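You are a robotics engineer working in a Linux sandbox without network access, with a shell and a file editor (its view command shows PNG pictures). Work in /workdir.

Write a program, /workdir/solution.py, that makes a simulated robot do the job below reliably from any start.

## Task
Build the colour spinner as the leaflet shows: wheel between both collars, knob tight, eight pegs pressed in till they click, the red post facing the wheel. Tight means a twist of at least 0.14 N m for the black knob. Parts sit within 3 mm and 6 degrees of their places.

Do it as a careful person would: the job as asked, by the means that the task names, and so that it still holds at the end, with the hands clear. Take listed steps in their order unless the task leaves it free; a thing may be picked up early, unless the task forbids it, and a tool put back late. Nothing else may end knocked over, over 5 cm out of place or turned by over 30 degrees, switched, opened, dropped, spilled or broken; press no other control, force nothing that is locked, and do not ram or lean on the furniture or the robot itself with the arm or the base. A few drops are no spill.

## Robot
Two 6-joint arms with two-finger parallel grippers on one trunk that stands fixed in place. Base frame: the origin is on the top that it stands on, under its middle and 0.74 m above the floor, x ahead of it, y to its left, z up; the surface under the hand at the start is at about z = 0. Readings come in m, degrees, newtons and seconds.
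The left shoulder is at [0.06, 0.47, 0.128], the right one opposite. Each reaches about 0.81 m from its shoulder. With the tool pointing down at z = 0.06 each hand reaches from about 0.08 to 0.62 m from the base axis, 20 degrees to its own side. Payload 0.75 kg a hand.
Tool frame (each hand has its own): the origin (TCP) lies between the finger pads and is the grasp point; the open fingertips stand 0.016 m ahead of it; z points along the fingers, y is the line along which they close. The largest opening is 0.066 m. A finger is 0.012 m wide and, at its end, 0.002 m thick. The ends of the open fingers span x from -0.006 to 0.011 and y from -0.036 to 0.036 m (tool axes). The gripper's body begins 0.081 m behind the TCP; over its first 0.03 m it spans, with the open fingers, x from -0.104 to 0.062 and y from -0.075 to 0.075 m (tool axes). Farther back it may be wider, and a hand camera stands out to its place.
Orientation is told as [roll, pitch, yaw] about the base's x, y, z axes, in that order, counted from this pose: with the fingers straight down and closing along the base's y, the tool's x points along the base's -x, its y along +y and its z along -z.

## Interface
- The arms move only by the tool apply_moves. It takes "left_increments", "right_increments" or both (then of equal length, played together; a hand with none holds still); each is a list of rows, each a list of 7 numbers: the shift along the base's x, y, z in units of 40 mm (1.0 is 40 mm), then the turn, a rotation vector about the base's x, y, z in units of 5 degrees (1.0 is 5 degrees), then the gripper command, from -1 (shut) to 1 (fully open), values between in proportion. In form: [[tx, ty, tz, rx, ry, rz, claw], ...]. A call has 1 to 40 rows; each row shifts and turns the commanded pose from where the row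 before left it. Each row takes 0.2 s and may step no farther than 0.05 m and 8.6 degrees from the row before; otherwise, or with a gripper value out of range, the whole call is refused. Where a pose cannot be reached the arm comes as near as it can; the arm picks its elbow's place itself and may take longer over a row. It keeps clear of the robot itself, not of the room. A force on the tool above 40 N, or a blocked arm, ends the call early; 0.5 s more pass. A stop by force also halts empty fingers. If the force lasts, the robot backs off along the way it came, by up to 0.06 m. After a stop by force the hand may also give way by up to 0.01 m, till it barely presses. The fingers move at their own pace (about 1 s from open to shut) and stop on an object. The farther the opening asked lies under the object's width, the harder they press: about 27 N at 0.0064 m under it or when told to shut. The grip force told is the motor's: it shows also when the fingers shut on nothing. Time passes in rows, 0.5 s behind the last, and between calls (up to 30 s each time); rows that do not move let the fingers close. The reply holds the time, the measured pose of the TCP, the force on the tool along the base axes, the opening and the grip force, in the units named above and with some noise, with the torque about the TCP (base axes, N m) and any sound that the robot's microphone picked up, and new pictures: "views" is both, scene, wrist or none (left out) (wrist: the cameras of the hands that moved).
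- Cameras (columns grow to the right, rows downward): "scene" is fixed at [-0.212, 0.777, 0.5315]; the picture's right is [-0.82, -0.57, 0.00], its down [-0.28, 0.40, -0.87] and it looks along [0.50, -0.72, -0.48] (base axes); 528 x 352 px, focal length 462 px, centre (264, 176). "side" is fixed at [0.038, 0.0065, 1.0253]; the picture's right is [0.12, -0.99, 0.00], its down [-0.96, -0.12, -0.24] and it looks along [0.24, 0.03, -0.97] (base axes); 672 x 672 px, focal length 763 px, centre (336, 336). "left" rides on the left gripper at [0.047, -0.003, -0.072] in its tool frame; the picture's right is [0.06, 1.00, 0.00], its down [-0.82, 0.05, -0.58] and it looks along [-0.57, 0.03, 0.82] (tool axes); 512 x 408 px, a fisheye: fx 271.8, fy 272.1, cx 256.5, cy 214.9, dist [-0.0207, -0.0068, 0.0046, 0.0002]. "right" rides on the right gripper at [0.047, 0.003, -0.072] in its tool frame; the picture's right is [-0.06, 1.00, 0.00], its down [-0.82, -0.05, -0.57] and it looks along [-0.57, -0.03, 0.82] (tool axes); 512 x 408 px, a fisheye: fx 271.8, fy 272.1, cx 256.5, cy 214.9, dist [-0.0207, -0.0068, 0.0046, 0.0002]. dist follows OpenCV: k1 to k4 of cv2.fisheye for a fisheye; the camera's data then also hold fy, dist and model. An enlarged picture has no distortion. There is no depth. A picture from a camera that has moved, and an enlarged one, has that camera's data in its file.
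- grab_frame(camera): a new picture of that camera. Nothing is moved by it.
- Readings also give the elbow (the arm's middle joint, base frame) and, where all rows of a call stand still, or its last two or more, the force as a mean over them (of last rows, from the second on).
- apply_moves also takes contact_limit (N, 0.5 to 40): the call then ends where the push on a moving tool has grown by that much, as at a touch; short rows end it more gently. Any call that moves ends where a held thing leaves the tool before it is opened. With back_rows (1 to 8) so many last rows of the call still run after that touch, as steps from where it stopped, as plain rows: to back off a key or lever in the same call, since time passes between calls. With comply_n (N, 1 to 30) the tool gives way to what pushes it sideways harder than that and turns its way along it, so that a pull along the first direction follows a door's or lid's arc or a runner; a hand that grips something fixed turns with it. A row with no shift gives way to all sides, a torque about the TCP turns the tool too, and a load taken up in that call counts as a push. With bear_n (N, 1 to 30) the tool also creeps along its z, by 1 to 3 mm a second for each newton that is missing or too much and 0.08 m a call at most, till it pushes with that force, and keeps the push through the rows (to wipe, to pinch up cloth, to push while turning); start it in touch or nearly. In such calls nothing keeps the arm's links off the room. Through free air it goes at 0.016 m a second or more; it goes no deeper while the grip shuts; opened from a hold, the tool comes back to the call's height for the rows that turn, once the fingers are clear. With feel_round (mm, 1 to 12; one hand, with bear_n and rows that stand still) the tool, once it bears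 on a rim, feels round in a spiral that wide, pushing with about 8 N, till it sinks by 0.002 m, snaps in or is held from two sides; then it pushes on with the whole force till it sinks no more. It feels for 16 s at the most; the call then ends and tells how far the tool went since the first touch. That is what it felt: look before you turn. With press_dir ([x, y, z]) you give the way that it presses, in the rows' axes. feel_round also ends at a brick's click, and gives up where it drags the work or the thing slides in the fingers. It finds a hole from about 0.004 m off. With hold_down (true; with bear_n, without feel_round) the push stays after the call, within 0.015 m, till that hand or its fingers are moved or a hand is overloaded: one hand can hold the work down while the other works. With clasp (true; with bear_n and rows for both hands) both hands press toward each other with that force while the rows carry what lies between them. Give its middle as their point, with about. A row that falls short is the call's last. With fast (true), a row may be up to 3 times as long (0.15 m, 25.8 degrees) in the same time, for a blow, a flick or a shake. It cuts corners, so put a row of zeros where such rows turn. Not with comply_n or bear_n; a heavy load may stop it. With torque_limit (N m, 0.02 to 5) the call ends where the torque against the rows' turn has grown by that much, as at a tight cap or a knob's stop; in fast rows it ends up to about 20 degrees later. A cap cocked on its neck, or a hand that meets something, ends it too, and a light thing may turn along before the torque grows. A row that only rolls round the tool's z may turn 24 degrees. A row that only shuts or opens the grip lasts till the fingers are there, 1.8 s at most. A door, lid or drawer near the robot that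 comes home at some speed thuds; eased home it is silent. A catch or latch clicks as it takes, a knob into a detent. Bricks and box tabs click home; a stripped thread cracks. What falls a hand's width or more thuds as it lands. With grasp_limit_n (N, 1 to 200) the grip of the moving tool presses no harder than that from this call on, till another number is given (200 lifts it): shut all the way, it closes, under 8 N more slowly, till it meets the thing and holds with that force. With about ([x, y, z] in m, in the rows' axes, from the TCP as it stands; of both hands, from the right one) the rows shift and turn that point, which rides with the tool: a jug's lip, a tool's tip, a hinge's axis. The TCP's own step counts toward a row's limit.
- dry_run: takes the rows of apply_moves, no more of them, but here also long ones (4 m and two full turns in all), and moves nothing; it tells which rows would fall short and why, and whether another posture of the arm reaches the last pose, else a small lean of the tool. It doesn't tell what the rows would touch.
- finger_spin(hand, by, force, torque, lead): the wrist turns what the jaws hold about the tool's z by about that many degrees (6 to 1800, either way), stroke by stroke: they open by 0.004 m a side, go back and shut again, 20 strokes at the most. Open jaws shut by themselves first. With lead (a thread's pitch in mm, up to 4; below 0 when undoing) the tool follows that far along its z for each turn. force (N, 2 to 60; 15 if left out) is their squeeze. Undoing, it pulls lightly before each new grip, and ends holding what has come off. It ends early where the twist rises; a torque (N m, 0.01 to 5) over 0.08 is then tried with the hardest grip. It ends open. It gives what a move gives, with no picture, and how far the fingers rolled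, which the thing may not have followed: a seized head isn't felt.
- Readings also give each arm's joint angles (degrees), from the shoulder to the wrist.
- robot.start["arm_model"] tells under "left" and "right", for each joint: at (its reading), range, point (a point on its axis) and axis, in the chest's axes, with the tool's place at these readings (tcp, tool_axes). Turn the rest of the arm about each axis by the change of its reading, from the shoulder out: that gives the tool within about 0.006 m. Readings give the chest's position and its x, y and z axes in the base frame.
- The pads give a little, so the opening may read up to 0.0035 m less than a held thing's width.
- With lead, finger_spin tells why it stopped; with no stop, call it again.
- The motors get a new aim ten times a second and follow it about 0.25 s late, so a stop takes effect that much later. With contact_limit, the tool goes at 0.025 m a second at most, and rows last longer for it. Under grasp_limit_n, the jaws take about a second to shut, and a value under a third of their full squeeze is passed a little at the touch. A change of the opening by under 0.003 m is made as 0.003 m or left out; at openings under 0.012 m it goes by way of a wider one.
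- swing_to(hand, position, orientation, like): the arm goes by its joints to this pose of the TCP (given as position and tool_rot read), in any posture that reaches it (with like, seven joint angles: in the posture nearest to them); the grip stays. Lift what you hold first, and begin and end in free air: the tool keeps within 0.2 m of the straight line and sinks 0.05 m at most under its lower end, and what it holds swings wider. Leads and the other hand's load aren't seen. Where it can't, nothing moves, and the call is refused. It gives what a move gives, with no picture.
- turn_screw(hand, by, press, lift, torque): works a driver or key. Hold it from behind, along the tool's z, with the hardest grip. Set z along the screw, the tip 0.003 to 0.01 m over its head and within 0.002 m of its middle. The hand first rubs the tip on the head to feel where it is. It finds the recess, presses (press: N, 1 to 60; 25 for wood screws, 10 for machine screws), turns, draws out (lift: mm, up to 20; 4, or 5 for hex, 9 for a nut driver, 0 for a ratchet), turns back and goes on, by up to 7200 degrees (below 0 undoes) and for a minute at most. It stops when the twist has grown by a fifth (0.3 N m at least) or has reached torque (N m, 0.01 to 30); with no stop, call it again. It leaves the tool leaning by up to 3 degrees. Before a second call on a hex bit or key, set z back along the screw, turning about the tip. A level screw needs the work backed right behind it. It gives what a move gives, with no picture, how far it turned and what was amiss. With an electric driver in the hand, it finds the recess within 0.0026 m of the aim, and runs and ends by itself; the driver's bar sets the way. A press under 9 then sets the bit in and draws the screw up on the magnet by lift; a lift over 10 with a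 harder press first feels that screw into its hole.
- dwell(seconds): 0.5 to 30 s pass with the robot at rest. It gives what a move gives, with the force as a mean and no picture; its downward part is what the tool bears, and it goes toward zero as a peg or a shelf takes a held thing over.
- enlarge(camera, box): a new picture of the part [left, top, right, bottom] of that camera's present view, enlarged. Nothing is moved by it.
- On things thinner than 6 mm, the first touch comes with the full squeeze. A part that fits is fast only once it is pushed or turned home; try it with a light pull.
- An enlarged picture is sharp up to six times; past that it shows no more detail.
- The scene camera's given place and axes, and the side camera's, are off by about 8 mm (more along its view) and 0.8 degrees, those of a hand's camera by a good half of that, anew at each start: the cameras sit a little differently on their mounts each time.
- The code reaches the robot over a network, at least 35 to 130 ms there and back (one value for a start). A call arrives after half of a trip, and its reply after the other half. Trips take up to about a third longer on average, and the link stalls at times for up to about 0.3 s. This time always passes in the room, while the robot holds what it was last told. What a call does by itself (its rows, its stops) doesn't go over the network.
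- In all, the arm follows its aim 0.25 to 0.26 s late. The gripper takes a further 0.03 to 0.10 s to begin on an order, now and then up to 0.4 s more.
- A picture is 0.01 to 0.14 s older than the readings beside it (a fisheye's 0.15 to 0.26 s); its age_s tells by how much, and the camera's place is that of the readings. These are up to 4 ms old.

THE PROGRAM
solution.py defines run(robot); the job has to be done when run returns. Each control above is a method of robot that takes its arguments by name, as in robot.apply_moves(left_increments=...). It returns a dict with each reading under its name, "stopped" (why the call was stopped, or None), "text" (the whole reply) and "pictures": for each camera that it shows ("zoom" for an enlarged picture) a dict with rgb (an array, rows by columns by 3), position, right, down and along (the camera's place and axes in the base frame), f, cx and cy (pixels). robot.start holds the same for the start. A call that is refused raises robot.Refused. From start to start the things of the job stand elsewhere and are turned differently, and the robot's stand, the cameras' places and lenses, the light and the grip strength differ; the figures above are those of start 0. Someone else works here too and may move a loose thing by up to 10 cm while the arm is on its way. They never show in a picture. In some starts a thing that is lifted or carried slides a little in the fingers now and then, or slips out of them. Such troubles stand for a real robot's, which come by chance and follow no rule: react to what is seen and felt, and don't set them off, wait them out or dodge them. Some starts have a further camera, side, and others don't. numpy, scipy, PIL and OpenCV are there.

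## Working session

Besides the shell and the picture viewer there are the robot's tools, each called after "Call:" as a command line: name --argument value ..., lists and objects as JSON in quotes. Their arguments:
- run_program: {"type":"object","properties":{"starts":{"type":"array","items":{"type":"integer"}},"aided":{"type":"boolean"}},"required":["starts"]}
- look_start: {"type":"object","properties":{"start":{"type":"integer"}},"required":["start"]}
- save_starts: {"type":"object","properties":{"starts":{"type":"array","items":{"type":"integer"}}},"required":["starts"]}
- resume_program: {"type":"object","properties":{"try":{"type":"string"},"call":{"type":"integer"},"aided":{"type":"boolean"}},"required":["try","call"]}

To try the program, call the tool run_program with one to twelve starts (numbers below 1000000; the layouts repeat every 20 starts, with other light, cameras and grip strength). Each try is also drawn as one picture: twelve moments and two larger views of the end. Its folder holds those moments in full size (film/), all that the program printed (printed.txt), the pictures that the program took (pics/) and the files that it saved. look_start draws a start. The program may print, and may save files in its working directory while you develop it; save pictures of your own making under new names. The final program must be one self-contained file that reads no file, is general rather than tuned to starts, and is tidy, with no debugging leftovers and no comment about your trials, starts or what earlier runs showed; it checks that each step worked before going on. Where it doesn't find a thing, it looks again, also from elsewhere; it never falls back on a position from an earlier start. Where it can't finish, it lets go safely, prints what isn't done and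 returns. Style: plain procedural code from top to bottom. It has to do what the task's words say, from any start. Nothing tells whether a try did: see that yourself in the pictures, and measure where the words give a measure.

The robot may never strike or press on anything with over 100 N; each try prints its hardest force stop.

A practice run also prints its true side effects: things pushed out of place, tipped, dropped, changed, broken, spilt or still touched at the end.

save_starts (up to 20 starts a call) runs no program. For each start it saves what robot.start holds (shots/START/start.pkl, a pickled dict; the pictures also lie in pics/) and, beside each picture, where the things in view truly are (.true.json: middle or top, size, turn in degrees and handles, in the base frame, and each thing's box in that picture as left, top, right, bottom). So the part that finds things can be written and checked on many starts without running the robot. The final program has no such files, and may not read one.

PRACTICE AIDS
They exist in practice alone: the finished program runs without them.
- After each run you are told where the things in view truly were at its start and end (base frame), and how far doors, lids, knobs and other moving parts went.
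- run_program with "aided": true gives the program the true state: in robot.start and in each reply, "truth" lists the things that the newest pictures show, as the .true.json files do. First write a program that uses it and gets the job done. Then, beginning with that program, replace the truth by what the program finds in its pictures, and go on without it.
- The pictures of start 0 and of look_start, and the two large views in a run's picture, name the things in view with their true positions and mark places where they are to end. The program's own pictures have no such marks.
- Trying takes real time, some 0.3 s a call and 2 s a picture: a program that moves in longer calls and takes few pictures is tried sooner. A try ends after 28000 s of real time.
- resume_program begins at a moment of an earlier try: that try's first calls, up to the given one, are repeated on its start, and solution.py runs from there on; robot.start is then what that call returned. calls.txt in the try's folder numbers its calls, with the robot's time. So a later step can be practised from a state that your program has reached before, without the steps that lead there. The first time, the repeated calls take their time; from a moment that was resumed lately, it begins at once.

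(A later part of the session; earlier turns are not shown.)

```bash
cd /workdir; cat src/f_parts.py
```

```text
# ---------------------------------------------------------------- the small parts

SHAFT = np.vstack([block(0.0138, 0.0126, -0.01, 0.072), block(0.0126, 0.0138, -0.01, 0.072)])
POINTER = np.array([[x, y, z] for z in (0.0645, 0.072)
                    for x, y in ((0, -0.007), (0, 0.007), (0.022, -0.007), (0.022, 0.007), (0.042, 0))])
FINGERTIPS = (0.004, 0, 0.0135)

# bodies: convex pieces; rings: round edges, as height and radius; middle: its height on the axis;
# tipped: rotation vectors, in degrees, of the ways in which it can lie;
# colour: the range of its tints; tint: how it stands out; area: as seen from above;
# grip, pad: the height on its axis and the point of the tool that meet in a grasp; lean: the best one.
PARTS = {
    'collar': dict(bodies=[lathe((0, 0.012), (0.012, 0.012))], rings=[(0.012, 0.0054), (0.012, 0.012)],
                   middle=0.008, tipped=[(0, 90, 0)],
                   colour=[(-3, -3, 3), (-1.1, -0.62, 7)], tint=np.array([-0.6, -0.6, 0]), area=3.6e-4,
                   width=0.024, grip=0.0085, pad=FINGERTIPS, lean=20),
    'knob': dict(bodies=[lathe((0, 0.009), (0.013, 0.009)),
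                         lathe((0.0125, 0.016), (0.025, 0.016), (0.027, 0.008), sides=10)], rings=[],
                 middle=0.018, tipped=[(0, 90, 0), (0, 64, 0)],
                 colour=[(-0.35, -0.2, 0), (0.2, 0.2, 4.1)], tint=-UP, area=8e-4,
                 width=0.031, grip=0.019, pad=(0, 0, 0.002), lean=0),
    'peg': dict(bodies=[PEG_BODY, lathe((0, 0.0033), (-0.0062, 0.0033), (-0.008, 0.0021))], rings=[],
                middle=0.008, tipped=[(0, 90, 0)],
                colour=[(-0.3, -0.16, 4.7), (0.2, 0.2, 7)], tint=UP, area=2.4e-4,
                width=0.013, grip=0.0073, pad=FINGERTIPS, lean=25),
    'post': dict(bodies=[SHAFT, POINTER], rings=[],
                 middle=0.038, tipped=[(90, 0, 0), (-90, 0, 0), (0, -90, 0)],
                 colour=[(-3, 0.55, 0), (0.2, 4, 7)], tint=np.array([0, 0.8, 0]), area=13e-4,
                 width=0.014, grip=0.047, pad=FINGERTIPS, lean=20),
    'wheel': dict(bodies=[WHEEL_DISC, lathe((DISC, HUB_RADIUS), (HUB_TOP, HUB_RADIUS))],
                  width=0.032, grip=DISC + 0.021, pad=(0.002, 0, 0), lean=0),
}


def surface(kind, frame):
    """Points on a part at this pose."""
    return carry(frame, np.vstack(PARTS[kind]['bodies']))


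def middle(kind, frame):
    return carry(frame, PARTS[kind]['middle'] * UP)


def part_outline(kind, sunk=-1.0):
    """A part's outline; what lies below the height `sunk` is hidden in a hole."""
    if kind == 'wheel':
        return wheel_details
    bodies = [np.maximum(body, [-1, -1, sunk]) for body in PARTS[kind]['bodies'] if body[:, 2].max() > sunk]
    rings = [circle(height * UP, radius, 16) for height, radius in PARTS[kind]['rings']]
    return lambda eye: joined([silhouettes(bodies, eye, 48)] + rings)


def relief(points, margin=0.0):
    """The height of the table, the board, the base or the wheel under these points."""
    heights = np.zeros(np.shape(points)[:-1])
    for name, size, top in (('board', BOARD_SIZE, BOARD_TOP), ('base', BASE_SIZE, BASE_TOP)):
        inside = (abs(carry(inv(things[name]), points)[..., :2]) < np.array(size) / 2 + margin).all(-1)
        heights = np.where(inside, things[name][2, 3] + top, heights)
    inside = norm((points - things['wheel'][:3, 3])[..., :2], axis=-1) < WHEEL_RADIUS + margin
    return np.where(inside, things['wheel'][2, 3] + DISC, heights)


def top_of(name):
    return things[name][2, 3] + BIG[name]['face']


def support(point):
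    """Which of the big things lies under a point, if any."""
    return next((name for name in things if abs(top_of(name) - relief(point)) < 1e-6), None)


def fit_part(shot, kind, guess, doubt, rise=0.0007):
    """Fits a standing or lying part within about `doubt` of a pose. Returns its pose and how well it fits."""
    seen = inv(camera(shot)) @ guess
    reach = 1.5 * doubt * shot['f'] / norm(seen[:3, 3])
    turn = {'knob': 15 * DEG, 'post': 5 * DEG}.get(kind, 0.001) if upright(guess) else 12 * DEG
    spread = covariance([doubt, doubt, rise, 0.5 * DEG, 0.5 * DEG, turn], inv(guess))
    outline = part_outline(kind, sunk=0 if upright(guess) else -1)
    start = fit_outline(shot, outline, seen, spread, [size for size in (20, 14, 9) if size < reach] + [5],
                        PARTS[kind]['tint'])[0]
    shift, _, share, hits = fit_outline(shot, outline, seen, spread, (3, 2, 2), None, start)
    found = flat(0, 0, 0, guess[2, :3] @ shift[3:]) @ guess
    found[:3, 3] = carry(guess, shift[:3])
    return found, share * (hits > 20)


def coloured(shot, kind, frame):
    """The share of a part's outline, drawn in a little, that shows the part's colour."""
    seen, points = inv(camera(shot)) @ frame, []
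    for body in PARTS[kind]['bodies']:
        rim = silhouette(np.maximum(body, [-1, -1, 0]), inv(seen)[:3, 3], 24)[0]
        points += [0.7 * rim + 0.3 * rim.mean(0)] * int(body[:, 2].max() > 0)
    pixels = project(shot, carry(seen, np.vstack(points)))
    return (cv2.inRange(sample(shot['tints'], pixels[None]), *PARTS[kind]['colour'])[0] > 0).mean()


def blobs(shot, kind, centre):
    """The lines of sight to all patches near a point that have this part's colour and size."""
    pixels, points = top_view(shot, 0.025, centre, 0.17, 0.001)
    mask = cv2.inRange(sample(shot['tints'], pixels), *PARTS[kind]['colour']) * in_view(shot, pixels)
    count, labels, stats, _ = cv2.connectedComponentsWithStats(cv2.morphologyEx(mask, cv2.MORPH_OPEN, np.ones((3, 3))))
    return [unit(points[labels == k].mean(0) - camera(shot)[:3, 3]) for k in range(1, count)
            if 0.25 < stats[k, cv2.CC_STAT_AREA] * 1e-6 / PARTS[kind]['area'] < 3.5]


def resting(shot, kind, ray, tipped, yaws):
    """The poses of a part that is tipped like this and rests with its middle on a line of sight."""
    eye, frames = camera(shot)[:3, 3], []
    rest = pose(turn=np.array(tipped) * DEG) @ flat(0, 0, -PARTS[kind]['middle'])
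    height = -surface(kind, rest)[:, 2].min()
    for floor in [0, *map(top_of, things)]:
        place = eye + ray * (floor + height - eye[2]) / ray[2]
        if relief(place, -0.004) - 0.001 < floor < relief(place, 0.004) + 0.001:
            frames += [flat(*place, yaw * DEG) @ rest for yaw in yaws]
    return frames


def sockets(kind):
    """For each hole that a loose peg or the post can stand in, the poses that it can have there."""
    if kind == 'post':
        return [[things[name] @ flat(*place, k * 90 * DEG) for k in range(4)]
                for name, place in (('board', POST_PLACE), ('base', SOCKET))]
    places = [carry(things['board'], place) for place in PEG_PLACES]
    places += [carry(things['wheel'], hole(k) + 0.002 * UP) for k in range(8) if job['mounted'] and k not in job['pegs']]
    return [[flat(*place)] for place in places if kind == 'peg']


def best_fit(shot, kind, guesses, doubt):
    """The pose and the score of the best fit that starts from one of these poses and shows the part's colour."""
    fits = [fit_part(shot, kind, guess, doubt) for guess in guesses if visible(shot, middle(kind, guess))]
    fits = [(frame, share - 0.1 * (not upright(frame))) for frame, share in fits
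            if coloured(shot, kind, frame) > 0.15 and visible(shot, surface(kind, frame)).mean() > 0.95 - 0.3 * upright(frame)]
    return max(fits, key=lambda fit: fit[1], default=(None, 0))


def spot(shot, kind, centre, fallen):
    """The poses of the parts of this kind that a picture shows near a point; with `fallen`, also of lying ones."""
    eye = camera(shot)[:3, 3]
    fits = [best_fit(shot, kind, guesses, 0.004) for guesses in sockets(kind)]
    for ray in blobs(shot, kind, centre):
        if all(share <= 0.6 or norm(np.cross(middle(kind, frame) - eye, ray)) > 0.012 + 0.02 * (kind == 'post')
               for frame, share in fits):
            fit = best_fit(shot, kind, resting(shot, kind, ray, (0, 0, 0), {'collar': [0], 'knob': [0, 18]}.get(kind, [])), 0.005)
            for tipped in PARTS[kind]['tipped'] * int(fallen and fit[1] < 0.85):
                lying = best_fit(shot, kind, resting(shot, kind, ray, tipped, np.arange(0, 360, 22.5)), 0.007)
                fit = max(fit, lying, key=lambda fit: fit[1])
            fits.append(fit)
    for frame, share in fits: share > 0.45 and LOG('   spot', kind, middle(kind, frame) * 1000, frame[:3, 2], '%.0f %.2f col %.2f' % (heading(frame[:, 0]) / DEG, share, coloured(shot, kind, frame)))  #DEV
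    return [frame for frame, share in fits if share > 0.6]
```

```bash
cd /workdir; cat src/g_hands.py
```

```text
# ---------------------------------------------------------------- choosing how to reach

TRAVEL = 0.12    # the hand and what it carries pass everything at this height
SPREAD = 0.018   # how much wider than a part the fingers open for it
ALL_ROUND = np.arange(0, 360, 15) * DEG
PARKED = {'left': (0.36, 0.38, 0.18), 'right': (0.36, -0.32, 0.18)}


def other(side):
    return 'left' if side == 'right' else 'right'


def azimuth(side, point):
    return heading(point[:2] - SHOULDER[side][:2])


def ease(side, tool):
    """How well the arm can take a pose: 1 is easy, and below 0 it is at a limit."""
    q, span = wanted_joints(side, tool), norm(wrist_offset(side, tool))
    inward = q[0] * (1 if side == 'right' else -1)
    elbow_inward = (ELBOW_OFFSET * np.cos(q[1]) + UPPER_ARM * np.sin(q[1])) * np.sin(inward)
    roll, bend, spin = abs(q[3:] / DEG)
    return min(1, (76 - inward / DEG) / 3, (elbow_inward + 0.035) / 0.025, (0.596 - span) / 0.025, (span - 0.17) / 0.05,
               (bend - 15) / 20, (122 - bend) / 10, (85 - roll) / 20, (168 - spin) / 15) - roll / 400 - spin / 700


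def viewpoint(side, points, nearest=-1):
    """How well, and from which pose, the hand's camera can look at these points."""
    arm, centre, options = arms[side], (points.max(0) + points.min(0)) / 2, []
    for back, lean, height in ((-0.02, 0, 0.17), (0.01, 0, 0.17), (0, 0, 0.22), (0.04, 10, 0.17), (0.04, 10, 0.22),
                               (0.1, 20, 0.17), (0.17, 25, 0.17)):
        for yaw in np.arange(-90, 91, 15) * DEG:
            tool = grasp_pose(carry(flat(*centre[:2], height, yaw), (-back, 0, 0)), yaw, lean * DEG)
            shown = in_view(arm['lens'], project(arm['lens'], carry(inv(tool @ arm['mount']), points))).mean()
            options.append((ease(side, tool) + 2 * shown - 3 * back - 2 * height - 0.1 * abs(yaw) - 9 * (back < nearest), tool))
    return max(options, key=lambda option: option[0])


def hand_points(opening):
    """Points on the fingers, the gripper's body and its camera, in the tool's frame."""
    levels = np.arange(-80, 17, 4)
    low, high, inner, outer = (np.interp(levels, [-81, -45, -10, 16], marks) for marks in (
        [-31, -23, -10, -1], [28, 26, 14, 9], [8, 6, 2.6, 0], [45, 29, 13.4, 2]))
    finger = np.vstack([np.c_[low + share * (high - low), y, levels] for share in (0, 0.5, 1) for y in (inner, outer)])
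    finger = finger / 1000 + [0, opening / 2, 0]
    body = [(x, y, -0.081) for x in np.linspace(-0.104, 0.062, 12) for y in np.linspace(-0.075, 0.075, 11)]
    lens = [(x, y, -0.062) for x in (0.04, 0.055, 0.07) for y in (-0.02, 0, 0.02)]
    return np.vstack([finger, finger * [1, -1, 1], body, lens])


HANDS = {kind: hand_points(shape['width'] + SPREAD) for kind, shape in PARTS.items()}


def obstacles(part):
    """Upright cylinders, as x, y, radius and top, round everything but the part at this pose."""
    spindle = carry(things['base'], SPINDLE)
    found = [(0, 0, 0.06, 1)] + [(*spindle[:2], 0.016, 0.108)] * int(norm(spindle[:2] - part[:2, 3]) > 0.008)
    others = [(kind, frame) for kind, frames in job['loose'].items() for frame in frames]
    others += [('peg', things['wheel'] @ flat(*hole(k))) for k in job['pegs']]
    for kind, frame in others:
        for body in PARTS[kind]['bodies'] * int(norm((frame - part)[:2, 3]) > 0.008):
            points = carry(frame, body)
            centre = (points.max(0) + points.min(0))[:2] / 2
            found.append((*centre, norm(points[:, :2] - centre, axis=1).max(), points[:, 2].max()))
    return np.array(found)


def merit(side, kind, tool, around):
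    """How well the hand can come down to a pose between the things around it."""
    reach = ease(side, tool)
    if reach < -1:
        return reach - 10
    reach = min(reach, ease(side, raised(tool, max(TRAVEL - tool[2, 3], 0.02))))
    points = carry(tool, HANDS[kind])
    beside = norm(points[:, None, :2] - around[:, :2], axis=2) - around[:, 2]
    room = np.maximum(beside, points[:, 2:] - around[:, 3]).min()
    above = (points[:, 2] - relief(points, 0.003)).min()
    return reach + min(0, room / 0.008 - 1, above / 0.002 - 1)


def grasp(kind, part, spin, lean):
    """The tool's pose on a part: leaning off the part's axis, in a direction that is spun round it."""
    return part @ grasp_pose(PARTS[kind]['grip'] * UP, spin, lean, PARTS[kind]['pad'] if upright(part) else FINGERTIPS)


def takings(kind, part):
    """The best grasp on a part for each hand and lean; on the post, for each of its sides too."""
    found, around = [], obstacles(part)
    for side in arms:
        for lean in np.array(range(-20 * (kind == 'post'), 46, 5) if upright(part) else range(-130, 131, 5)) * DEG:
            for spins in ALL_ROUND[::6 + 6 * upright(part), None] if kind == 'post' else [ALL_ROUND]:
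                tools = [(grasp(kind, part, spin, lean), spin) for spin in spins]
                score, spin = max(((merit(side, kind, tool, around), spin) for tool, spin in tools
                                   if abs(tool[2, 1]) < 0.2 and tool[2, 2] < -0.69), default=(-9, 0))
                if score > -1:
                    found.append(dict(part=part, side=side, spin=spin, lean=lean, merit=score))
    return found


def putting(kind, side, in_hand, target):
    """The merit of the best way round in which a hand can set a part at a target, and that turn."""
    around, turns = obstacles(target), ALL_ROUND if upright(target) and kind != 'post' else [0]
    return max((merit(side, kind, target @ flat(0, 0, 0, turn) @ inv(in_hand), around), turn) for turn in turns)


def fits_with(kind, way):
    """The knob and the wheel are fitted from straight above, and the post from behind its pointer."""
    return way['spin'] == 0 and way['lean'] > -21 * DEG if kind == 'post' else way['lean'] == 0 or kind in ('collar', 'peg')


def best_way(kind, grasps, target, favourite=None, relay=None):
    """Of these grasps, the best one for bringing a part to a target: its place, or else a relay."""
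    ways = [dict(merit=-9, worth=-9)]
    for way in grasps:
        if (relay or fits_with(kind, way)) and (abs(way['lean']) < 61 * DEG or not upright(target)):
            in_hand = inv(grasp(kind, way['part'], way['spin'], way['lean'])) @ way['part']
            merits = way['merit'], putting(kind, way['side'], in_hand, target)[0]
            worth = min(merits) + 0.2 * max(merits) - abs(way['lean'] / DEG - PARTS[kind]['lean']) / 500
            ways.append(dict(way, merit=min(merits), worth=worth - 0.5 * (favourite == other(way['side']))))
    return dict(max(ways, key=lambda way: way['worth']), relay=relay, detours=0)


def standing_relays(kind):
    """Places where a part can be stood to be taken anew, each with the thing that it is on."""
    if kind == 'post':
        return [('board', flat(*POST_PLACE, k * 90 * DEG)) for k in range(4)]
    if kind == 'peg':
        return [('board', flat(*PEG_PLACES[k])) for k in job['bare']]
    if job['mounted']:
        return [('wheel', flat(0, 0, DISC, (k + 0.5) * 45 * DEG) @ flat(0.054, 0)) for k in (1, 2, 3, 6, 7)]
    return [('base', flat(*SPINDLE[:2], BASE_TOP, k * 60 * DEG) @ flat(0.06, 0)) for k in range(1, 6) if kind != 'wheel']


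def lying_relays(kind, part):
    """The ways round in which a lying part can be laid on the board."""
    rest = pose(turn=untwist(part)[3:]) @ flat(0, 0, -PARTS[kind]['middle'])
    return [('board', flat(0.02, 0.035, BOARD_TOP - surface(kind, rest)[:, 2].min(), yaw) @ rest) for yaw in ALL_ROUND[::2]]


def promise(way):
    return way['merit'] - way['detours'] - 2 * (way['merit'] < -0.1)


def choose_way(kind, parts, target, favourite=None, may_lie=True):
    """The best way to bring one of these parts to a target: directly, or else by relays."""
    way, detour = best_way(kind, [], target), 0.6 if kind == 'peg' else 0.1
    for part in parts:
        if way['merit'] < 0.4:
            way = max(way, best_way(kind, takings(kind, part), target, favourite), key=promise)
    for part in parts[:1] * int(promise(way) < 0.5 - detour):
        grasps = takings(kind, part)
        for anchor, place in standing_relays(kind) + (lying_relays(kind, part) if may_lie and not upright(part) else []):
            if way['merit'] > 0.3 and not upright(place):
                break
            between = things[anchor] @ place
            first = best_way(kind, grasps, between, relay=(anchor, place))
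            if first['merit'] - detour > promise(way):
                onward = (best_way(kind, takings(kind, between), target) if upright(place) else
                          choose_way(kind, [between], target, may_lie=False))
                first.update(merit=min(first['merit'], onward['merit']), detours=onward['detours'] + detour)
                way = max(way, first, key=promise)
    return way


# ---------------------------------------------------------------- getting about and keeping track

TABLE = [np.array([x, y, 0]) for y in (-0.1, 0.1, -0.3, 0.3) for x in (0.34, 0.18)]


def lift_needed(side, tool):
    """How far a pose has to be raised for the hand and what it holds to pass over everything."""
    held = arms[side]['held']
    points = np.vstack([HANDS['wheel']] + ([surface(held['kind'], held['pose'])] if held else []))
    return TRAVEL - carry(tool, points)[:, 2].min()


def route(side, goal):
    """The legs that bring the tool over everything to a pose."""
    start = true_pose(side)
    if norm(goal[:2, 3] - start[:2, 3]) < 0.012 and norm(untwist(inv(start) @ goal)[3:]) < 15 * DEG:
        return [(goal, FAST)]
    lifts = [(frame, lift_needed(side, frame)) for frame in (start, goal)]
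    return [(raised(frame, lift), FAST) for frame, lift in lifts if lift > 0] + [(goal, FAST)]


def settle(goal):
    """The legs that end at a pose always from the same side, so that friction acts alike."""
    start = raised(goal, 0.012)
    start[:3, 3] += 0.005 * goal[:3, 1]
    return [(start, 0.01), (goal, SLOW)]


def park(side):
    goal = grasp_pose(PARKED[side], 0)
    if norm((goal - true_pose(side))[:3, 3]) > 0.02:
        move(side, *route(side, goal))


def view(points, favourite=None):
    """Looks at some points from above, with the hand that sees them best."""
    options = []
    for side, arm in arms.items():
        score, tool = viewpoint(side, points)
        burden = 0 if arm['held'] is None else 3 if arm['held']['kind'] == 'wheel' else 1
        options.append((score + 1.5 * (side == favourite) - burden, side, tool))
    _, side, tool = max(options, key=lambda option: option[0])
    park(other(side))
    return look(side, *route(side, tool), opening=None if arms[side]['held'] else FULL_OPENING)


def unhidden(shot, name):
    """The picture without the parts of it where something stands in front of this thing."""
    hiding = [carry(held_pose(side), body) for side, arm in arms.items() if arm['held']
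              for body in PARTS[arm['held']['kind']]['bodies']]
    if job['mounted'] and name != 'board':
        bodies = [STACK] + [PEG_BODY + hole(k) for k in job['pegs']] + [WHEEL_DISC] * (name == 'base')
        hiding += [carry(things['wheel'], body) for body in bodies]
    rest = dict(shot)
    for points in hiding:
        cover_body(rest, points)
    return rest


def tie(name):
    """Once the wheel is on the spindle, the base and the wheel shift together."""
    if job['mounted'] and name != 'board':
        gap = (things['wheel'][:3, 3] - carry(things['base'], SPINDLE))[:2]
        things['base' if name == 'wheel' else 'wheel'][:2, 3] += gap if name == 'wheel' else -gap


def align_holes(shot):
    """Turns the wheel's pose so that its holes lie on the picture's dark spots."""
    turns = np.arange(-22, 22, 0.5) * DEG
    spots = np.vstack([circle(hole(k), 0.002, 8)[0] for k in range(8)])
    pixels = np.array([project(shot, carry(inv(camera(shot)) @ things['wheel'] @ flat(0, 0, 0, turn), spots))
                       for turn in turns])
    brightness, shown = sample(shot['tints'], pixels)[..., 2], in_view(shot, pixels)
    if shown.any():
        dark = shown & (brightness < np.median(brightness[shown]) - 1)
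        counts = np.convolve(dark.sum(1), np.array([1, 2, 3, 4, 3, 2, 1]) / 16, 'same')
        if counts.max() > 3:
            things['wheel'] = things['wheel'] @ flat(0, 0, 0, turns[np.argmax(counts)])


def follow(shot, name):
    """Keeps up with the board, the base or the wheel, which may have shifted a little."""
    loosen(name, 0.0015, *((4 * DEG, 0.0002, 0.2 * DEG) if name == 'wheel' else (0.3 * DEG,)))
    shot.setdefault('marks', [])  #DEV
    shot = unhidden(shot, name)
    if name == 'wheel' and job['mounted']:
        align_holes(shot)
    found = track(shot, name)
    tie(name)
    return found


def count_sectors(shot):
    """Tells by the sectors' colours which of the wheel's eight holes is which."""
    middles = circle(DISC * UP, 0.048, 8)[0]
    pixels = project(shot, carry(inv(camera(shot)) @ things['wheel'], middles))
    tints, colours = sample(shot['tints'], pixels[None])[0, :, :2], wheel_pattern(*middles.T[:2, None])[0][0, :, :2]
    shown = in_view(shot, pixels)
    if shown.sum() >= 4:
        seen, *expected = (unit((each[shown] - each[shown].mean(0)).ravel())
                           for each in [tints] + [np.roll(colours, k, 0) for k in range(8)])
        scores = np.array(expected) @ seen
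        LOG('sectors', scores)  #DEV
        if scores.max() > scores[0] + 0.3:
            things['wheel'] = things['wheel'] @ flat(0, 0, 0, np.argmax(scores) * 45 * DEG)


def locate(name, favourite=None, place=np.eye(4)):
    """Makes sure where the board, the base or the wheel is. Returns a picture of it and of a place on it."""
    last = things[name][:3, 3].copy()
    points = carry(things[name], np.vstack([BIG[name]['extent'], circle(place[:3, 3] + 0.03 * UP, 0.025, 8)[0]]))
    for aside in ((0, 0, 0), (0, -0.1, 0), (0, 0.1, 0), (0.08, 0, 0), (-0.08, 0, 0)):
        shot = view(points + aside, favourite)
        found = follow(shot, name)
        if not found and job['mounted'] and name != 'board':
            found = discover(shot, 'wheel', things['wheel'][2, 3], last, 0.14)
            tie('wheel')
            found = found and (name == 'wheel' or discover(unhidden(shot, name), name, 0, things[name][:3, 3], 0.04))
        elif not found:
            found = discover(shot, name, last[2], last, 0.14)
        if found:
            if name == 'wheel':
                count_sectors(unhidden(shot, name))
            return shot if norm(things[name][:3, 3] - last) < 0.03 else locate(name, favourite, place)
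    raise Trouble(f'the {name} is not to be found')


def in_place(kind, frame):
    """Whether a part at this pose is one of those that are already fitted."""
    if norm(frame[:2, 3] - carry(things['base'], SPINDLE)[:2]) < 0.012:
        return True
    return kind == 'peg' and any(norm((frame[:3, 3] - carry(things['wheel'], hole(k)))[:2]) < 0.01 for k in job['pegs'])


def note_parts(shot, sought, centre):
    """Brings the loose parts up to date with a picture. Returns those of the kind sought, the handiest first."""
    shot.setdefault('marks', [])  #DEV
    shot, seen = unhidden(shot, 'wheel'), {}
    for kind, known in job['loose'].items():
        seen[kind] = [frame for frame in spot(shot, kind, centre, kind == sought) if not in_place(kind, frame)]
        job['loose'][kind] = seen[kind] + [frame for frame in known if not visible(shot, middle(kind, frame))]
    for k, place in enumerate(carry(things['board'], PEG_PLACES)):
        if any(norm(frame[:3, 3] - place) < 0.005 for frame in job['loose']['peg']):
            job['bare'].discard(k)
        elif visible(shot, place):
            job['bare'].add(k)
    return sorted(seen[sought], key=lambda frame: norm(frame[:3, 3] - SHOULDER['right']) - upright(frame))


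def searches(kind):
    """Looks, view after view, for loose parts of a kind: where one was left, on the board, then all round."""
    if kind == 'wheel':
        yield [things['wheel']]
        return
    left_at, job['left_at'] = job['left_at'], None
    places = ['board', 'base', *TABLE]
    if left_at is not None:
        first = support(left_at) or left_at * [1, 1, 0]
        places = [first] + [name for name in ('base', 'board') if name is not first]
        places += sorted(TABLE, key=lambda point: norm(point - left_at))
    for place in places:
        if isinstance(place, str):
            yield note_parts(locate(place), kind, things[place][:3, 3])
        else:
            yield note_parts(view(rectangle(place, 0.18, 0.22, 6)[0]), kind, place)


# ---------------------------------------------------------------- taking and putting

def held_pose(side):
    return true_pose(side) @ arms[side]['held']['pose']


def grips(side, kind):
    """Whether the fingers are as far apart as this part is wide."""
    return abs(arms[side]['opening'] + 0.0015 - PARTS[kind]['width']) < 0.004


def see_held(shot, side):
    """Measures how the part sits in the fingers, where it may have slid."""
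    held = arms[side]['held']
    kind, axes = held['kind'], flat(0, 0, PARTS[held['kind']]['grip'], held['way']['spin'])
    require(grips(side, kind), f'the {kind} is not in the fingers')
    outline, seen = part_outline(kind), inv(camera(shot)) @ held_pose(side)
    doubt = covariance([0.002, 0.002, 0.002, 2 * DEG, 2 * DEG, 3 * DEG] if kind == 'wheel' else
                       [0.002, 0.0007, 0.002, 1 * DEG, 3 * DEG, 5 * DEG if kind == 'knob' else 0.01], axes)
    fits = [fit_outline(shot, outline, seen, doubt, reaches) for reaches in ((3, 2, 2), (12, 8, 5, 3, 2))]
    shift, _, share, hits = max(fits, key=lambda fit: fit[3])
    if share < 0.7:
        slides = [axes @ pose((0, 0, drop), (0, swing * DEG, 0)) @ inv(axes) for drop in (0, -0.004) for swing in (-12, 0, 12)]
        slid = max((fit_outline(shot, outline, seen @ slide, doubt, (12, 8, 5, 3, 2)) + (slide,) for slide in slides),
                   key=lambda fit: fit[3])
        if slid[3] > 1.2 * hits:
            shift, share = untwist(slid[4] @ twist(slid[0])), slid[2]
    held['sure'] = share > 0.42
    if held['sure']:
        held['pose'] = held['pose'] @ twist(shift)
    LOG('   held', kind, '%.2f' % share, shift[:3] * 1000, shift[3:] / DEG, 'in tool', held['pose'][:3, 3] * 1000, 'world', held_pose(side)[:3, 3] * 1000, held_pose(side)[:2, 2] / DEG)  #DEV
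    require(held['sure'], f'the {kind} is not seen in the fingers')


def refit(shot, kind, part, doubt):
    """A part's pose in a new picture."""
    if kind == 'wheel':
        require(follow(shot, 'wheel'), 'the wheel is not where it was')
        return things['wheel']
    name = support(middle(kind, part))
    if name:
        place = inv(things[name]) @ part
        follow(shot, name)
        part = things[name] @ place
    part, share = fit_part(shot, kind, part, doubt)
    LOG('   refit', kind, part[:3, 3] * 1000, part[:3, 2], '%.2f' % share)  #DEV
    require(share > 0.55, f'the {kind} is not where it was')
    return part


def take_hold(kind, way):
    """Comes down on a part, looking as it goes, and shuts the fingers on it."""
    side, part, arm = way['side'], way['part'], arms[way['side']]
    LOG('PICK', kind, side, 'lean %.0f spin %.0f yaw %.0f merit %.2f' % (way['lean'] / DEG, way['spin'] / DEG, facing(grasp(kind, part, way['spin'], way['lean'])) / DEG, way['merit']), 'relay' * bool(way.get('relay')))  #DEV

    def goal():
        return grasp(kind, part, way['spin'], way['lean'])

    over = surface(kind, part)[:, 2].max() + 0.012 - carry(goal(), FINGERTIPS)[2]
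    park(other(side))
    shot = look(side, *route(side, raised(goal(), over + 0.02)), (raised(goal(), over), SLOW),
                opening=PARTS[kind]['width'] + SPREAD)
    part = refit(shot, kind, part, 0.005)
    for _ in range(3):
        part = refit(look(side, (raised(goal(), over), 0.008), (goal(), SLOW)), kind, part, 0.002)
        LOG('   pick miss', (inv(goal()) @ true_pose(side))[:3, 3] * 1000)  #DEV
        if norm((goal() - true_pose(side))[:3, 3]) < 0.002:
            break
    move(side, opening=0, rest=5)
    job['left_at'] = part[:3, 3]
    require(grips(side, kind), f'the fingers missed the {kind}')
    arm['held'] = dict(kind=kind, way=way, pose=inv(true_pose(side)) @ part, origin=true_pose(side), sure=True)
    arm['held']['pose'][1, 3] = 0


def pick(kind, way):
    """Takes a part, lifts it a little and looks how it sits."""
    side, taken = way['side'], way['part'][:3, 3]
    take_hold(kind, way)
    for frames in job['loose'].values():
        frames[:] = [frame for frame in frames if norm(frame[:3, 3] - taken) > 0.008]
    job['bare'] |= {k for k, place in enumerate(carry(things['board'], PEG_PLACES)) if norm(place - taken) < 0.005}
    see_held(look(side, (raised(true_pose(side), 0.03), SLOW)), side)


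def hover(side, anchor, place, height, tolerance, watcher=None):
    """Holds the part over its place on the anchor. Returns the tool's pose that puts it there."""
    held = arms[side]['held']

    def goal():
        return things[anchor] @ place @ flat(0, 0, 0, held['turn']) @ inv(held['pose'])

    def check(*legs):
        if watcher:
            move(side, *legs)
        shot = look(watcher) if watcher else look(side, *legs)
        see_held(shot, side)
        require(follow(shot, anchor), f'the {anchor} is not where it was')

    if not watcher:
        park(other(side))
    if len(route(side, goal())) > 1:
        check(*route(side, raised(goal(), max(height + 0.02, lift_needed(side, goal())))))
    for count in range(5):
        check(*settle(raised(goal(), height)))
        miss = carry(flat(0, 0, 0, -facing(goal())), (held_pose(side) - things[anchor] @ place)[:3, 3])
        LOG('   hover miss', (miss - height * UP) * 1000)  #DEV
        if norm(miss[:2] * [0.5, 1]) < tolerance * (1 + count / 4):
            break
    return goal()


def feel_round(side):
    """Lets the tool feel round in a small spiral until the part sinks."""
    reply = job['robot'].apply_moves(**{side + '_increments': [[0, 0, 0, 0, 0, 0, -1]] * 5},
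                                     bear_n=5, press_dir=[0, 0, -1], feel_round=3)
    note(reply)
    lose_aim(side)
    LOG('  BEAR', reply['clock'], true_pose(side)[:3, 3] * 1000, 'part', held_pose(side)[:3, 3] * 1000, arms[side]['force'], SOUND(reply))  #DEV


def lower(side, goal, heights):
    """Lowers the tool by stages to a pose, feeling for the way wherever the part is held up."""
    for height in heights:
        if true_pose(side)[2, 3] - goal[2, 3] > height + 0.002:
            move(side, (raised(goal, height), SLOW), push=0)
        if true_pose(side)[2, 3] - goal[2, 3] > height + 0.004:
            feel_round(side)
            goal = raised(true_pose(side), goal[2, 3] - true_pose(side)[2, 3])
    return true_pose(side)[2, 3] - goal[2, 3]


def part_with(side):
    """Notes where the held part has left the hand."""
    if arms[side]['held']:
        job['left_at'] = held_pose(side)[:3, 3]
        if arms[side]['held']['kind'] == 'wheel':
            things['wheel'] = flat(*job['left_at'][:2], TRAY_FLOOR, heading(held_pose(side)[:, 0]))
            forget('wheel')
    arms[side]['held'] = None


def let_go(side, rise=0.05):
    """Opens the fingers and lifts the hand."""
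    part_with(side)
    move(side, opening=min(arms[side]['opening'] + SPREAD, FULL_OPENING), rest=4)
    move(side, (raised(true_pose(side), rise), 0.008), push=0)
    regain_aim(side)


def put_down(side, anchor, place):
    """Sets the held part on a place from where it can be taken again."""
    if arms[side]['held']['kind'] in ('peg', 'post') and upright(place):
        lower(side, hover(side, anchor, place, 0.017, 0.0007), [0.004, 0])
    else:
        move(side, (hover(side, anchor, place, 0.012, 0.003), SLOW), push=0)
    let_go(side)


def put_back(side):
    """Sets the held part down where it was taken."""
    origin = arms[side]['held']['origin']
    park(other(side))
    move(side, *route(side, raised(origin, 0.04)), *settle(raised(origin, 0.016)))
    lower(side, origin, [0.003, 0])
    let_go(side)


def fetch(kind, anchor, place, favourite=None):
    """Gets a part into a hand that can fit it at a place on the anchor. Returns that hand."""
    for _ in range(4):
        if not any(arm['held'] for arm in arms.values()):
            ways = (choose_way(kind, parts, things[anchor] @ place, favourite) for parts in searches(kind))
            way = next((way for way in ways if way['merit'] > -0.1), None)
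            require(way, f'no loose {kind} is to be found within reach')
            pick(kind, way)
        side, held = next((side, arm['held']) for side, arm in arms.items() if arm['held'])
        relay = held['way']['relay']
        target = things[relay[0]] @ relay[1] if relay else things[anchor] @ place
        score, held['turn'] = putting(kind, side, held['pose'], target)
        LOG('   putting %.2f' % score)  #DEV
        if score < -0.8 or not held['sure']:
            put_back(side)
        elif relay:
            put_down(side, *relay)
        else:
            return side
    raise Trouble(f'the {kind} cannot be brought to its place')
```

```bash
cd /workdir; cat src/h_steps.py; cat src/devhead.py 2>/dev/null || cat devhead.py
```

```text
# ---------------------------------------------------------------- the steps

COLLAR_SEAT, WHEEL_SEAT = flat(*SPINDLE[:2], BASE_TOP), flat(*SPINDLE[:2], BASE_TOP + 0.012)
TOP_COLLAR_SEAT, KNOB_SEAT = flat(0, 0, HUB_TOP), flat(0, 0, HUB_TOP + 0.012)
POST_SEAT = flat(*SOCKET - 0.006 * UP, np.pi)
STACK = lathe((DISC, HUB_RADIUS), (0.071, HUB_RADIUS))
SPINDLE_SHOULDER = 0.080
STROKE = 140  # degrees to either side


def survey():
    """Finds the board, the wheel and the base, and sees each from three sides to calibrate the arms."""
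    for side in arms:
        regain_aim(side)
    for side, name, floor, centre in (('right', 'board', 0, (0.3, -0.17)), ('left', 'wheel', TRAY_FLOOR, (0.33, 0.36)),
                                      ('left', 'base', 0, (0.3, 0.12))):
        for aside in ((0, 0), (-0.06, 0), (0, -0.09), (0, 0.07), (0.06, 0)):
            point = np.add(centre, aside)
            shot = look(side, (grasp_pose((*point, 0.27), 0, -6 * DEG), FAST), opening=FULL_OPENING)
            found = shot and discover(shot, name, floor, point, 0.2)
            if found:
                break
        require(found, f'the {name} is not to be found')
        for turn, lean, height in ((-35, 10, 0.16), (45, 15, 0.14)):
            point = things[name][:3, 3]
            yaw = turn * DEG + 0.5 * azimuth(side, point)
            tool = grasp_pose(carry(flat(*point, yaw), (0, 0, height)), yaw, lean * DEG * (name != 'base'))
            loosen(name, 0.0003, 0.1 * DEG)
            shot = look(side, (tool, FAST)) if ease(side, tool) > -0.5 else None
            if shot and not track(shot, name):
                discover(shot, name, floor, point, 0.14)


def thread_on(side, anchor, place, watcher=None):
    """Slides the held collar or wheel down the spindle to its place."""
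    to_shoulder = things['base'][2, 3] + SPINDLE_SHOULDER - (things[anchor] @ place)[2, 3]
    goal = hover(side, anchor, place, to_shoulder + 0.018, 0.0008, watcher)
    left = lower(side, goal, [to_shoulder - 0.006, 0.001])
    require(left < to_shoulder - 0.003, 'the part does not go over the spindle')


def standing(kind, anchor, place, favourite=None, leeway=0.002):
    """Looks whether a part of this kind stands at a place on the anchor. Returns its pose if so."""
    shot = locate(anchor, favourite, place)
    target = things[anchor] @ place
    found, share = max((fit_part(shot, kind, target @ flat(0, 0, 0, turn * DEG), 0.001, leeway)
                        for turn in ((0, 18) if kind == 'knob' else (0,))), key=lambda fit: fit[1])
    LOG('   seated', kind, (found - target)[:3, 3] * 1000, '%.2f' % share, '%.2f' % coloured(shot, kind, found))  #DEV
    if share > 0.45 and coloured(shot, kind, found) > 0.1 and norm((found - target)[:3, 3]) < 1.5 * leeway:
        return [found]
    return []


def add_collar(anchor, place):
    if any(arm['held'] for arm in arms.values()):
        locate(anchor, 'right')
    elif standing('collar', anchor, place, 'right'):
        return
    side = fetch('collar', anchor, place)
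    thread_on(side, anchor, place)
    let_go(side)
    require(standing('collar', anchor, place, side), 'the collar is not seated')


def wheel_is_on():
    locate('base', 'left')
    if any(arm['held'] for arm in arms.values()):
        return False
    locate('wheel', 'left')
    return norm(things['wheel'][:3, 3] - (things['base'] @ WHEEL_SEAT)[:3, 3]) < 0.005


def seat_wheel():
    things['wheel'] = flat(*(things['base'] @ WHEEL_SEAT)[:3, 3], heading(things['wheel'][:, 0]))
    forget('wheel')


def add_wheel():
    if not wheel_is_on():
        side = fetch('wheel', 'base', WHEEL_SEAT)
        watcher = other(side)
        sight = viewpoint(watcher, carry(things['base'] @ WHEEL_SEAT, BIG['wheel']['extent']), 0.15)[1]
        move(watcher, *route(watcher, sight), opening=FULL_OPENING)
        thread_on(side, 'base', WHEEL_SEAT, watcher)
        let_go(side, 0.09)
        seat_wheel()
        require(wheel_is_on(), 'the wheel is not seated')
    job['mounted'] = True
    seat_wheel()


def screw_down(side):
    """Turns the gripped knob, stroke by stroke, to its stop. It is pressed so that the base stays put."""
    centre = flat(*(things['wheel'] @ raised(KNOB_SEAT, 0.005))[:3, 3])
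    ahead = azimuth(side, centre[:3, 3])

    def at(turn):
        return grasp('knob', centre, ahead + turn * DEG, 0), FAST

    def present():
        return wrap(facing(true_pose(side)) - ahead) / DEG

    for stroke in range(16):
        push = 12 if stroke else 4
        move(side, at(present()), push=push, rest=2)
        stopped = move(side, *map(at, np.linspace(present(), -STROKE, 9)[1:]), push=push, torque_limit=0.3)['stopped']
        if stopped:
            move(side, (at(present() - 12)[0], SLOW), push=16)
        twisting = np.mean([move(side, push=push, rest=1)[side + '_moment'][2] for _ in range(1 + 2 * bool(stopped))])
        LOG('  STROKE', stroke, '%.2f' % twisting, true_pose(side)[:3, 3] * 1000); TRUTH(side, ('knob', 'base')) if stopped or stroke == 0 else 0  #DEV
        move(side, at(present()), push=0, rest=1)
        if stopped and twisting > 0.3:
            return True
        move(side, opening=0.044, rest=3, push=0)
        move(side, *map(at, np.linspace(present(), STROKE, 9)[1:]), push=0)
        move(side, opening=0, rest=4, push=0)
        if not grips(side, 'knob'):
            break
    return False


def add_knob():
    holding = any(arm['held'] for arm in arms.values())
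    on_stud = standing('knob', 'wheel', raised(KNOB_SEAT, 0.004), 'left', 0.005)
    if on_stud and not holding:
        way = best_way('knob', takings('knob', on_stud[0]), on_stud[0])
        require(way['merit'] > -0.5, 'the knob is out of reach')
        side = way['side']
        take_hold('knob', way)
    else:
        side = fetch('knob', 'wheel', KNOB_SEAT)
        move(side, (raised(hover(side, 'wheel', KNOB_SEAT, 0.018, 0.0006), 0.005), SLOW), push=0)
    part_with(side)
    tight = screw_down(side)
    let_go(side)
    require(tight and standing('knob', 'wheel', KNOB_SEAT, side), 'the knob is not tight')


def off_station(side, number):
    """How far the wheel has to turn anticlockwise to bring this hole nearest to an arm's shoulder."""
    wheel = things['wheel']
    return wrap(heading(SHOULDER[side] - wheel[:3, 3]) - heading(wheel[:, 0]) - number * 45 * DEG)


def turning_pose(side, number, turn, height, lean):
    """The tool's pose round a fitted peg, once the wheel has turned by so much."""
    point = carry(things['wheel'] @ flat(0, 0, height, turn), hole(number))
    return grasp('peg', flat(*point), azimuth(side, point), lean * DEG)


def turning_lean(side, number, turn):
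    """How well, and with which lean, an arm can turn the wheel by so much."""
    return max((min(ease(side, turning_pose(side, number, each, 0.02, lean)) for each in (0, turn)) - lean / 300, lean)
               for lean in range(15, 46, 5))


def peg_side():
    """The hand that fits the pegs: the right one, which is next to the board, if it reaches the wheel."""
    return 'right' if turning_lean('right', min(range(8), key=lambda k: abs(off_station('right', k))), 0)[0] > -0.1 else 'left'


def turn_wheel(side):
    """Turns the wheel on by one hole, with the nearest fitted peg between the open fingers."""
    number = min(job['pegs'], key=lambda k: abs(off_station(side, k)))
    turn = off_station(side, number - 1)
    lean = turning_lean(side, number, turn)[1]

    def at(share, height):
        return turning_pose(side, number, share * turn, height, lean)

    LOG('TURN', side, turn / DEG, lean)  #DEV
    park(other(side))
    shot = look(side, *route(side, at(0, 0.04)), (at(0, 0.03), SLOW), opening=PARTS['peg']['width'] + 0.008)
    require(follow(shot, 'wheel'), 'the wheel is not where it was')
    move(side, *[(at(share, 0.004), 0.006) for share in np.linspace(0, 1.07, 7)], push=0, rest=2)
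    move(side, (at(1, 0.04), 0.008), push=0)
    things['wheel'] = things['wheel'] @ flat(0, 0, 0, turn)


def count_pegs(side):
    """Looks at the wheel, and strikes out the pegs whose holes show dark and open."""
    shot = locate('wheel', side)
    for number in list(job['pegs']):
        frame = things['wheel'] @ flat(*hole(number))
        spots = carry(frame, np.vstack([circle((0, 0, 0), 0.0015, 8)[0], circle((0, 0, 0), 0.005, 8)[0]]))
        brightness = sample(shot['tints'], project(shot, carry(inv(camera(shot)), spots))[None])[0, :, 2]
        LOG('   peg', number, '%.2f %.2f' % (brightness[8:].mean() - brightness[:8].mean(), coloured(shot, 'peg', frame)))  #DEV
        if visible(shot, spots).all() and brightness[:8].mean() < brightness[8:].mean() - 0.6 and coloured(shot, 'peg', frame) < 0.3:
            job['pegs'].remove(number)


def press_in(side, goal):
    """Sets the held peg's pin down on its hole and presses. Returns whether the peg snapped in."""
    job['snapped'], start, bias = False, true_pose(side), arms[side]['bias']
    ahead = flat(0, 0, 0, facing(goal))[:3, 0]
    gap = (goal - start)[:3, 3]
    keep_lead(side)
    move(side, (pose(ahead * (ahead @ gap - 0.0006) + UP * (gap[2] + 0.005)) @ start, 0.003), push=0)
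    LOG('  LAND', 0.6, 0, carry(flat(0, 0, 0, -heading(ahead)), (true_pose(side) - goal)[:3, 3]) * 1000, arms[side]['force'])  #DEV
    seat = raised(true_pose(side), (goal - true_pose(side))[2, 3])
    for push in (4, 8, 12, 15, 18):
        move(side, (seat, SLOW), push=push, rest=1)
        LOG('  PRESS', push, carry(flat(0, 0, 0, -heading(ahead)), (true_pose(side) - goal)[:3, 3]) * 1000, arms[side]['force'], job['snapped'])  #DEV
        if job['snapped'] or (push > 4 and (true_pose(side) - seat)[2, 3] > 0.0053):
            break
    move(side, (raised(true_pose(side), 0.001), SLOW), push=0, rest=1)
    arms[side]['bias'] = bias
    return job['snapped']


def add_peg(side):
    """Fits a peg in the open hole that is nearest to this arm."""
    number = min((k for k in range(8) if k not in job['pegs']), key=lambda k: abs(off_station(side, k)))
    place = flat(*hole(number), number * 45 * DEG)
    side = fetch('peg', 'wheel', place, side)
    for aside in np.array([(0, 0), (0.5, -0.6), (-0.8, 0.4), (1, 0.6), (0, -1.2), (0, 1.2)]) / 1000:
        if press_in(side, hover(side, 'wheel', place @ flat(*aside), 0.018, 0.00045)):
            job['pegs'].append(number)
            LOG('SNAP', aside * 1000)  #DEV
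            let_go(side)
            job['left_at'] = None
            return
        move(side, (raised(true_pose(side), 0.015), SLOW), push=0)
        regain_aim(side)
    raise Trouble('the peg does not snap in')


def add_pegs(count):
    """Goes on until the wheel is seen to have so many pegs."""
    for _ in range(12):
        count_pegs(peg_side())
        if len(job['pegs']) >= count:
            return
        side = peg_side()
        if any(arm['held'] for arm in arms.values()) or any(
                abs(off_station(side, k)) < 25 * DEG for k in range(8) if k not in job['pegs']):
            add_peg(side)
            if len(job['pegs']) == count < 8:
                return
        else:
            turn_wheel(side)
    raise Trouble('the wheel does not turn')


def add_post():
    holding = any(arm['held'] for arm in arms.values())
    if standing('post', 'base', POST_SEAT) and not holding:
        return
    side = fetch('post', 'base', POST_SEAT)
    goal = hover(side, 'base', POST_SEAT, 0.023, 0.0007)
    require(lower(side, goal, [0.008]) < 0.012, 'the post does not enter its socket')
    for push in (8, 14):
        move(side, (goal, SLOW), push=push, rest=2)
        LOG('  POST', push, (true_pose(side) - goal)[:3, 3] * 1000, arms[side]['force']); TRUTH(side, 'post')  #DEV
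    move(side, (true_pose(side), SLOW), push=0, rest=1)
    let_go(side)
    require(standing('post', 'base', POST_SEAT, side), 'the post is not seated')


def clear_hands():
    for side, arm in arms.items():
        if arm['held']:
            put_back(side)
    for side in arms:
        park(side)


STEPS = [('finding the parts', survey),
         ('the lower collar', add_collar, 'base', COLLAR_SEAT),
         ('the wheel', add_wheel),
         ('the upper collar', add_collar, 'wheel', TOP_COLLAR_SEAT),
         ('the knob', add_knob),
         *[(f'peg {count}', add_pegs, count) for count in range(1, 9)],
         ('the red post', add_post)]


def recover():
    """Brings both hands up into free air, open unless they hold a part."""
    for side, arm in arms.items():
        arm['bias'] = np.zeros(6)
        if not (arm['held'] and grips(side, arm['held']['kind'])):
            part_with(side)
            move(side, opening=min(max(arm['opening'], 0.012) + SPREAD, FULL_OPENING), rest=3, push=0)
        if lift_needed(side, true_pose(side)) > 0:
            move(side, (raised(true_pose(side), lift_needed(side, true_pose(side))), 0.008), push=0)
        regain_aim(side)


def attempt(step, *arguments):
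    """Tries a step several times. Returns whether it got done."""
    for count in range(6):
        try:
            if count or step is clear_hands:
                recover()
            step(*arguments)
            return True
        except (Trouble, job['robot'].Refused) as trouble:
            print(f'Trouble: {trouble}.')
            LOG('TROUBLE', trouble)  #DEV
    return False


def run(robot):
    begin(robot)
    job['robot'] = COUNTED(robot)  #DEV
    if STATE: RESTORE(robot)  #DEV
    CHECK(job['done'])  #DEV
    while job['done'] < len(STEPS) and attempt(*STEPS[job['done']][1:]):
        job.update(done=job['done'] + 1, left_at=None)
        CHECK(job['done'])  #DEV
    attempt(clear_hands)
    FLUSH()  #DEV
    missing = [step[0] for step in STEPS[job['done']:]]
    print('Not done: ' + ', '.join(missing) + '.' if missing else 'The colour spinner is built.')


import pickle, time  #DEV
np.set_printoptions(precision=1, suppress=True, linewidth=250)  #DEV
SHOTS = []  #DEV
def LOG(*a):  #DEV
    with open('log.txt', 'a') as f: print(*[np.round(x, 2) if isinstance(x, np.ndarray) and abs(x).max() < 2 else x for x in a], file=f)  #DEV
def SOUND(reply):  #DEV
    return ' | '.join(l for l in reply['text'].split('\n') if not l.startswith(('left', 'right', 'chest', 'clock', 'hardest', 'stops so')))[:300]  #DEV
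def DEBUG(shot, frame, points, visible, hits):  #DEV
    shot.setdefault('marks', []).append((project(shot, carry(frame, points)), visible, hits))  #DEV
def FLUSH():  #DEV
    if SHOTS and SHOTS[-1]:  #DEV
        shot = SHOTS[-1]; SHOTS[-1] = None  #DEV
        pickle.dump({k: v for k, v in shot.items() if k not in ('plain', 'tints', 'rgb', 'free')} | {'png': cv2.imencode('.png', shot['rgb'][:, :, ::-1])[1]}, open('shot%03d.pkl' % len(SHOTS), 'wb'))  #DEV
def KEEP(side, shot):  #DEV
    import copy  #DEV
    FLUSH(); SHOTS.append(shot); LOG('SHOT', len(SHOTS), side)  #DEV
    shot['job'] = copy.deepcopy({k: v for k, v in job.items() if k != 'robot'})  #DEV
    shot['state'] = copy.deepcopy((side, job['doubt'], arms, things))  #DEV
class COUNTED:  #DEV
    def __init__(self, robot, n=0): self.robot, self.n, self.start, self.Refused = robot, n, robot.start, robot.Refused  #DEV
    def __getattr__(self, name):  #DEV
        self.n += 1  #DEV
        def call(**k):  #DEV
            r = getattr(self.robot, name)(**k)  #DEV
            with open('replies.pkl', 'ab') as f: pickle.dump((self.n, name, {a: b for a, b in k.items() if 'incre' not in a}, {s: (a['command'], a['aim_known'], a['way']) for s, a in arms.items()}, {a: b for a, b in r.items() if a != 'pictures'}), f)  #DEV
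            return r  #DEV
        return call  #DEV
def CHECK(name):  #DEV
    LOG('CHECK', name, 'call', job['robot'].n)  #DEV
    pickle.dump(({k: v for k, v in job.items() if k != 'robot'}, arms, things, job['robot'].n), open('state%03d.pkl' % job['robot'].n, 'wb'))  #DEV
def RESTORE(robot):  #DEV
    import base64  #DEV
    j, a, t, n = pickle.loads(base64.b64decode(STATE)); job.update(j, robot=COUNTED(robot, n)); arms.update(a); things.update(t)  #DEV
def TRUTH(side, name):  #DEV
    if 'truth' in job['robot'].start:  #DEV
        for t in job['robot'].grab_frame(camera=side).get('truth', []):  #DEV
            if any(n in t['name'] for n in ([name] if isinstance(name, str) else name)) and (name != 'peg' or t['centre'][2] > 0.03): LOG('   TRUTH', t['name'], t['centre'], t['yaw'], t['tilt'])  #DEV
```

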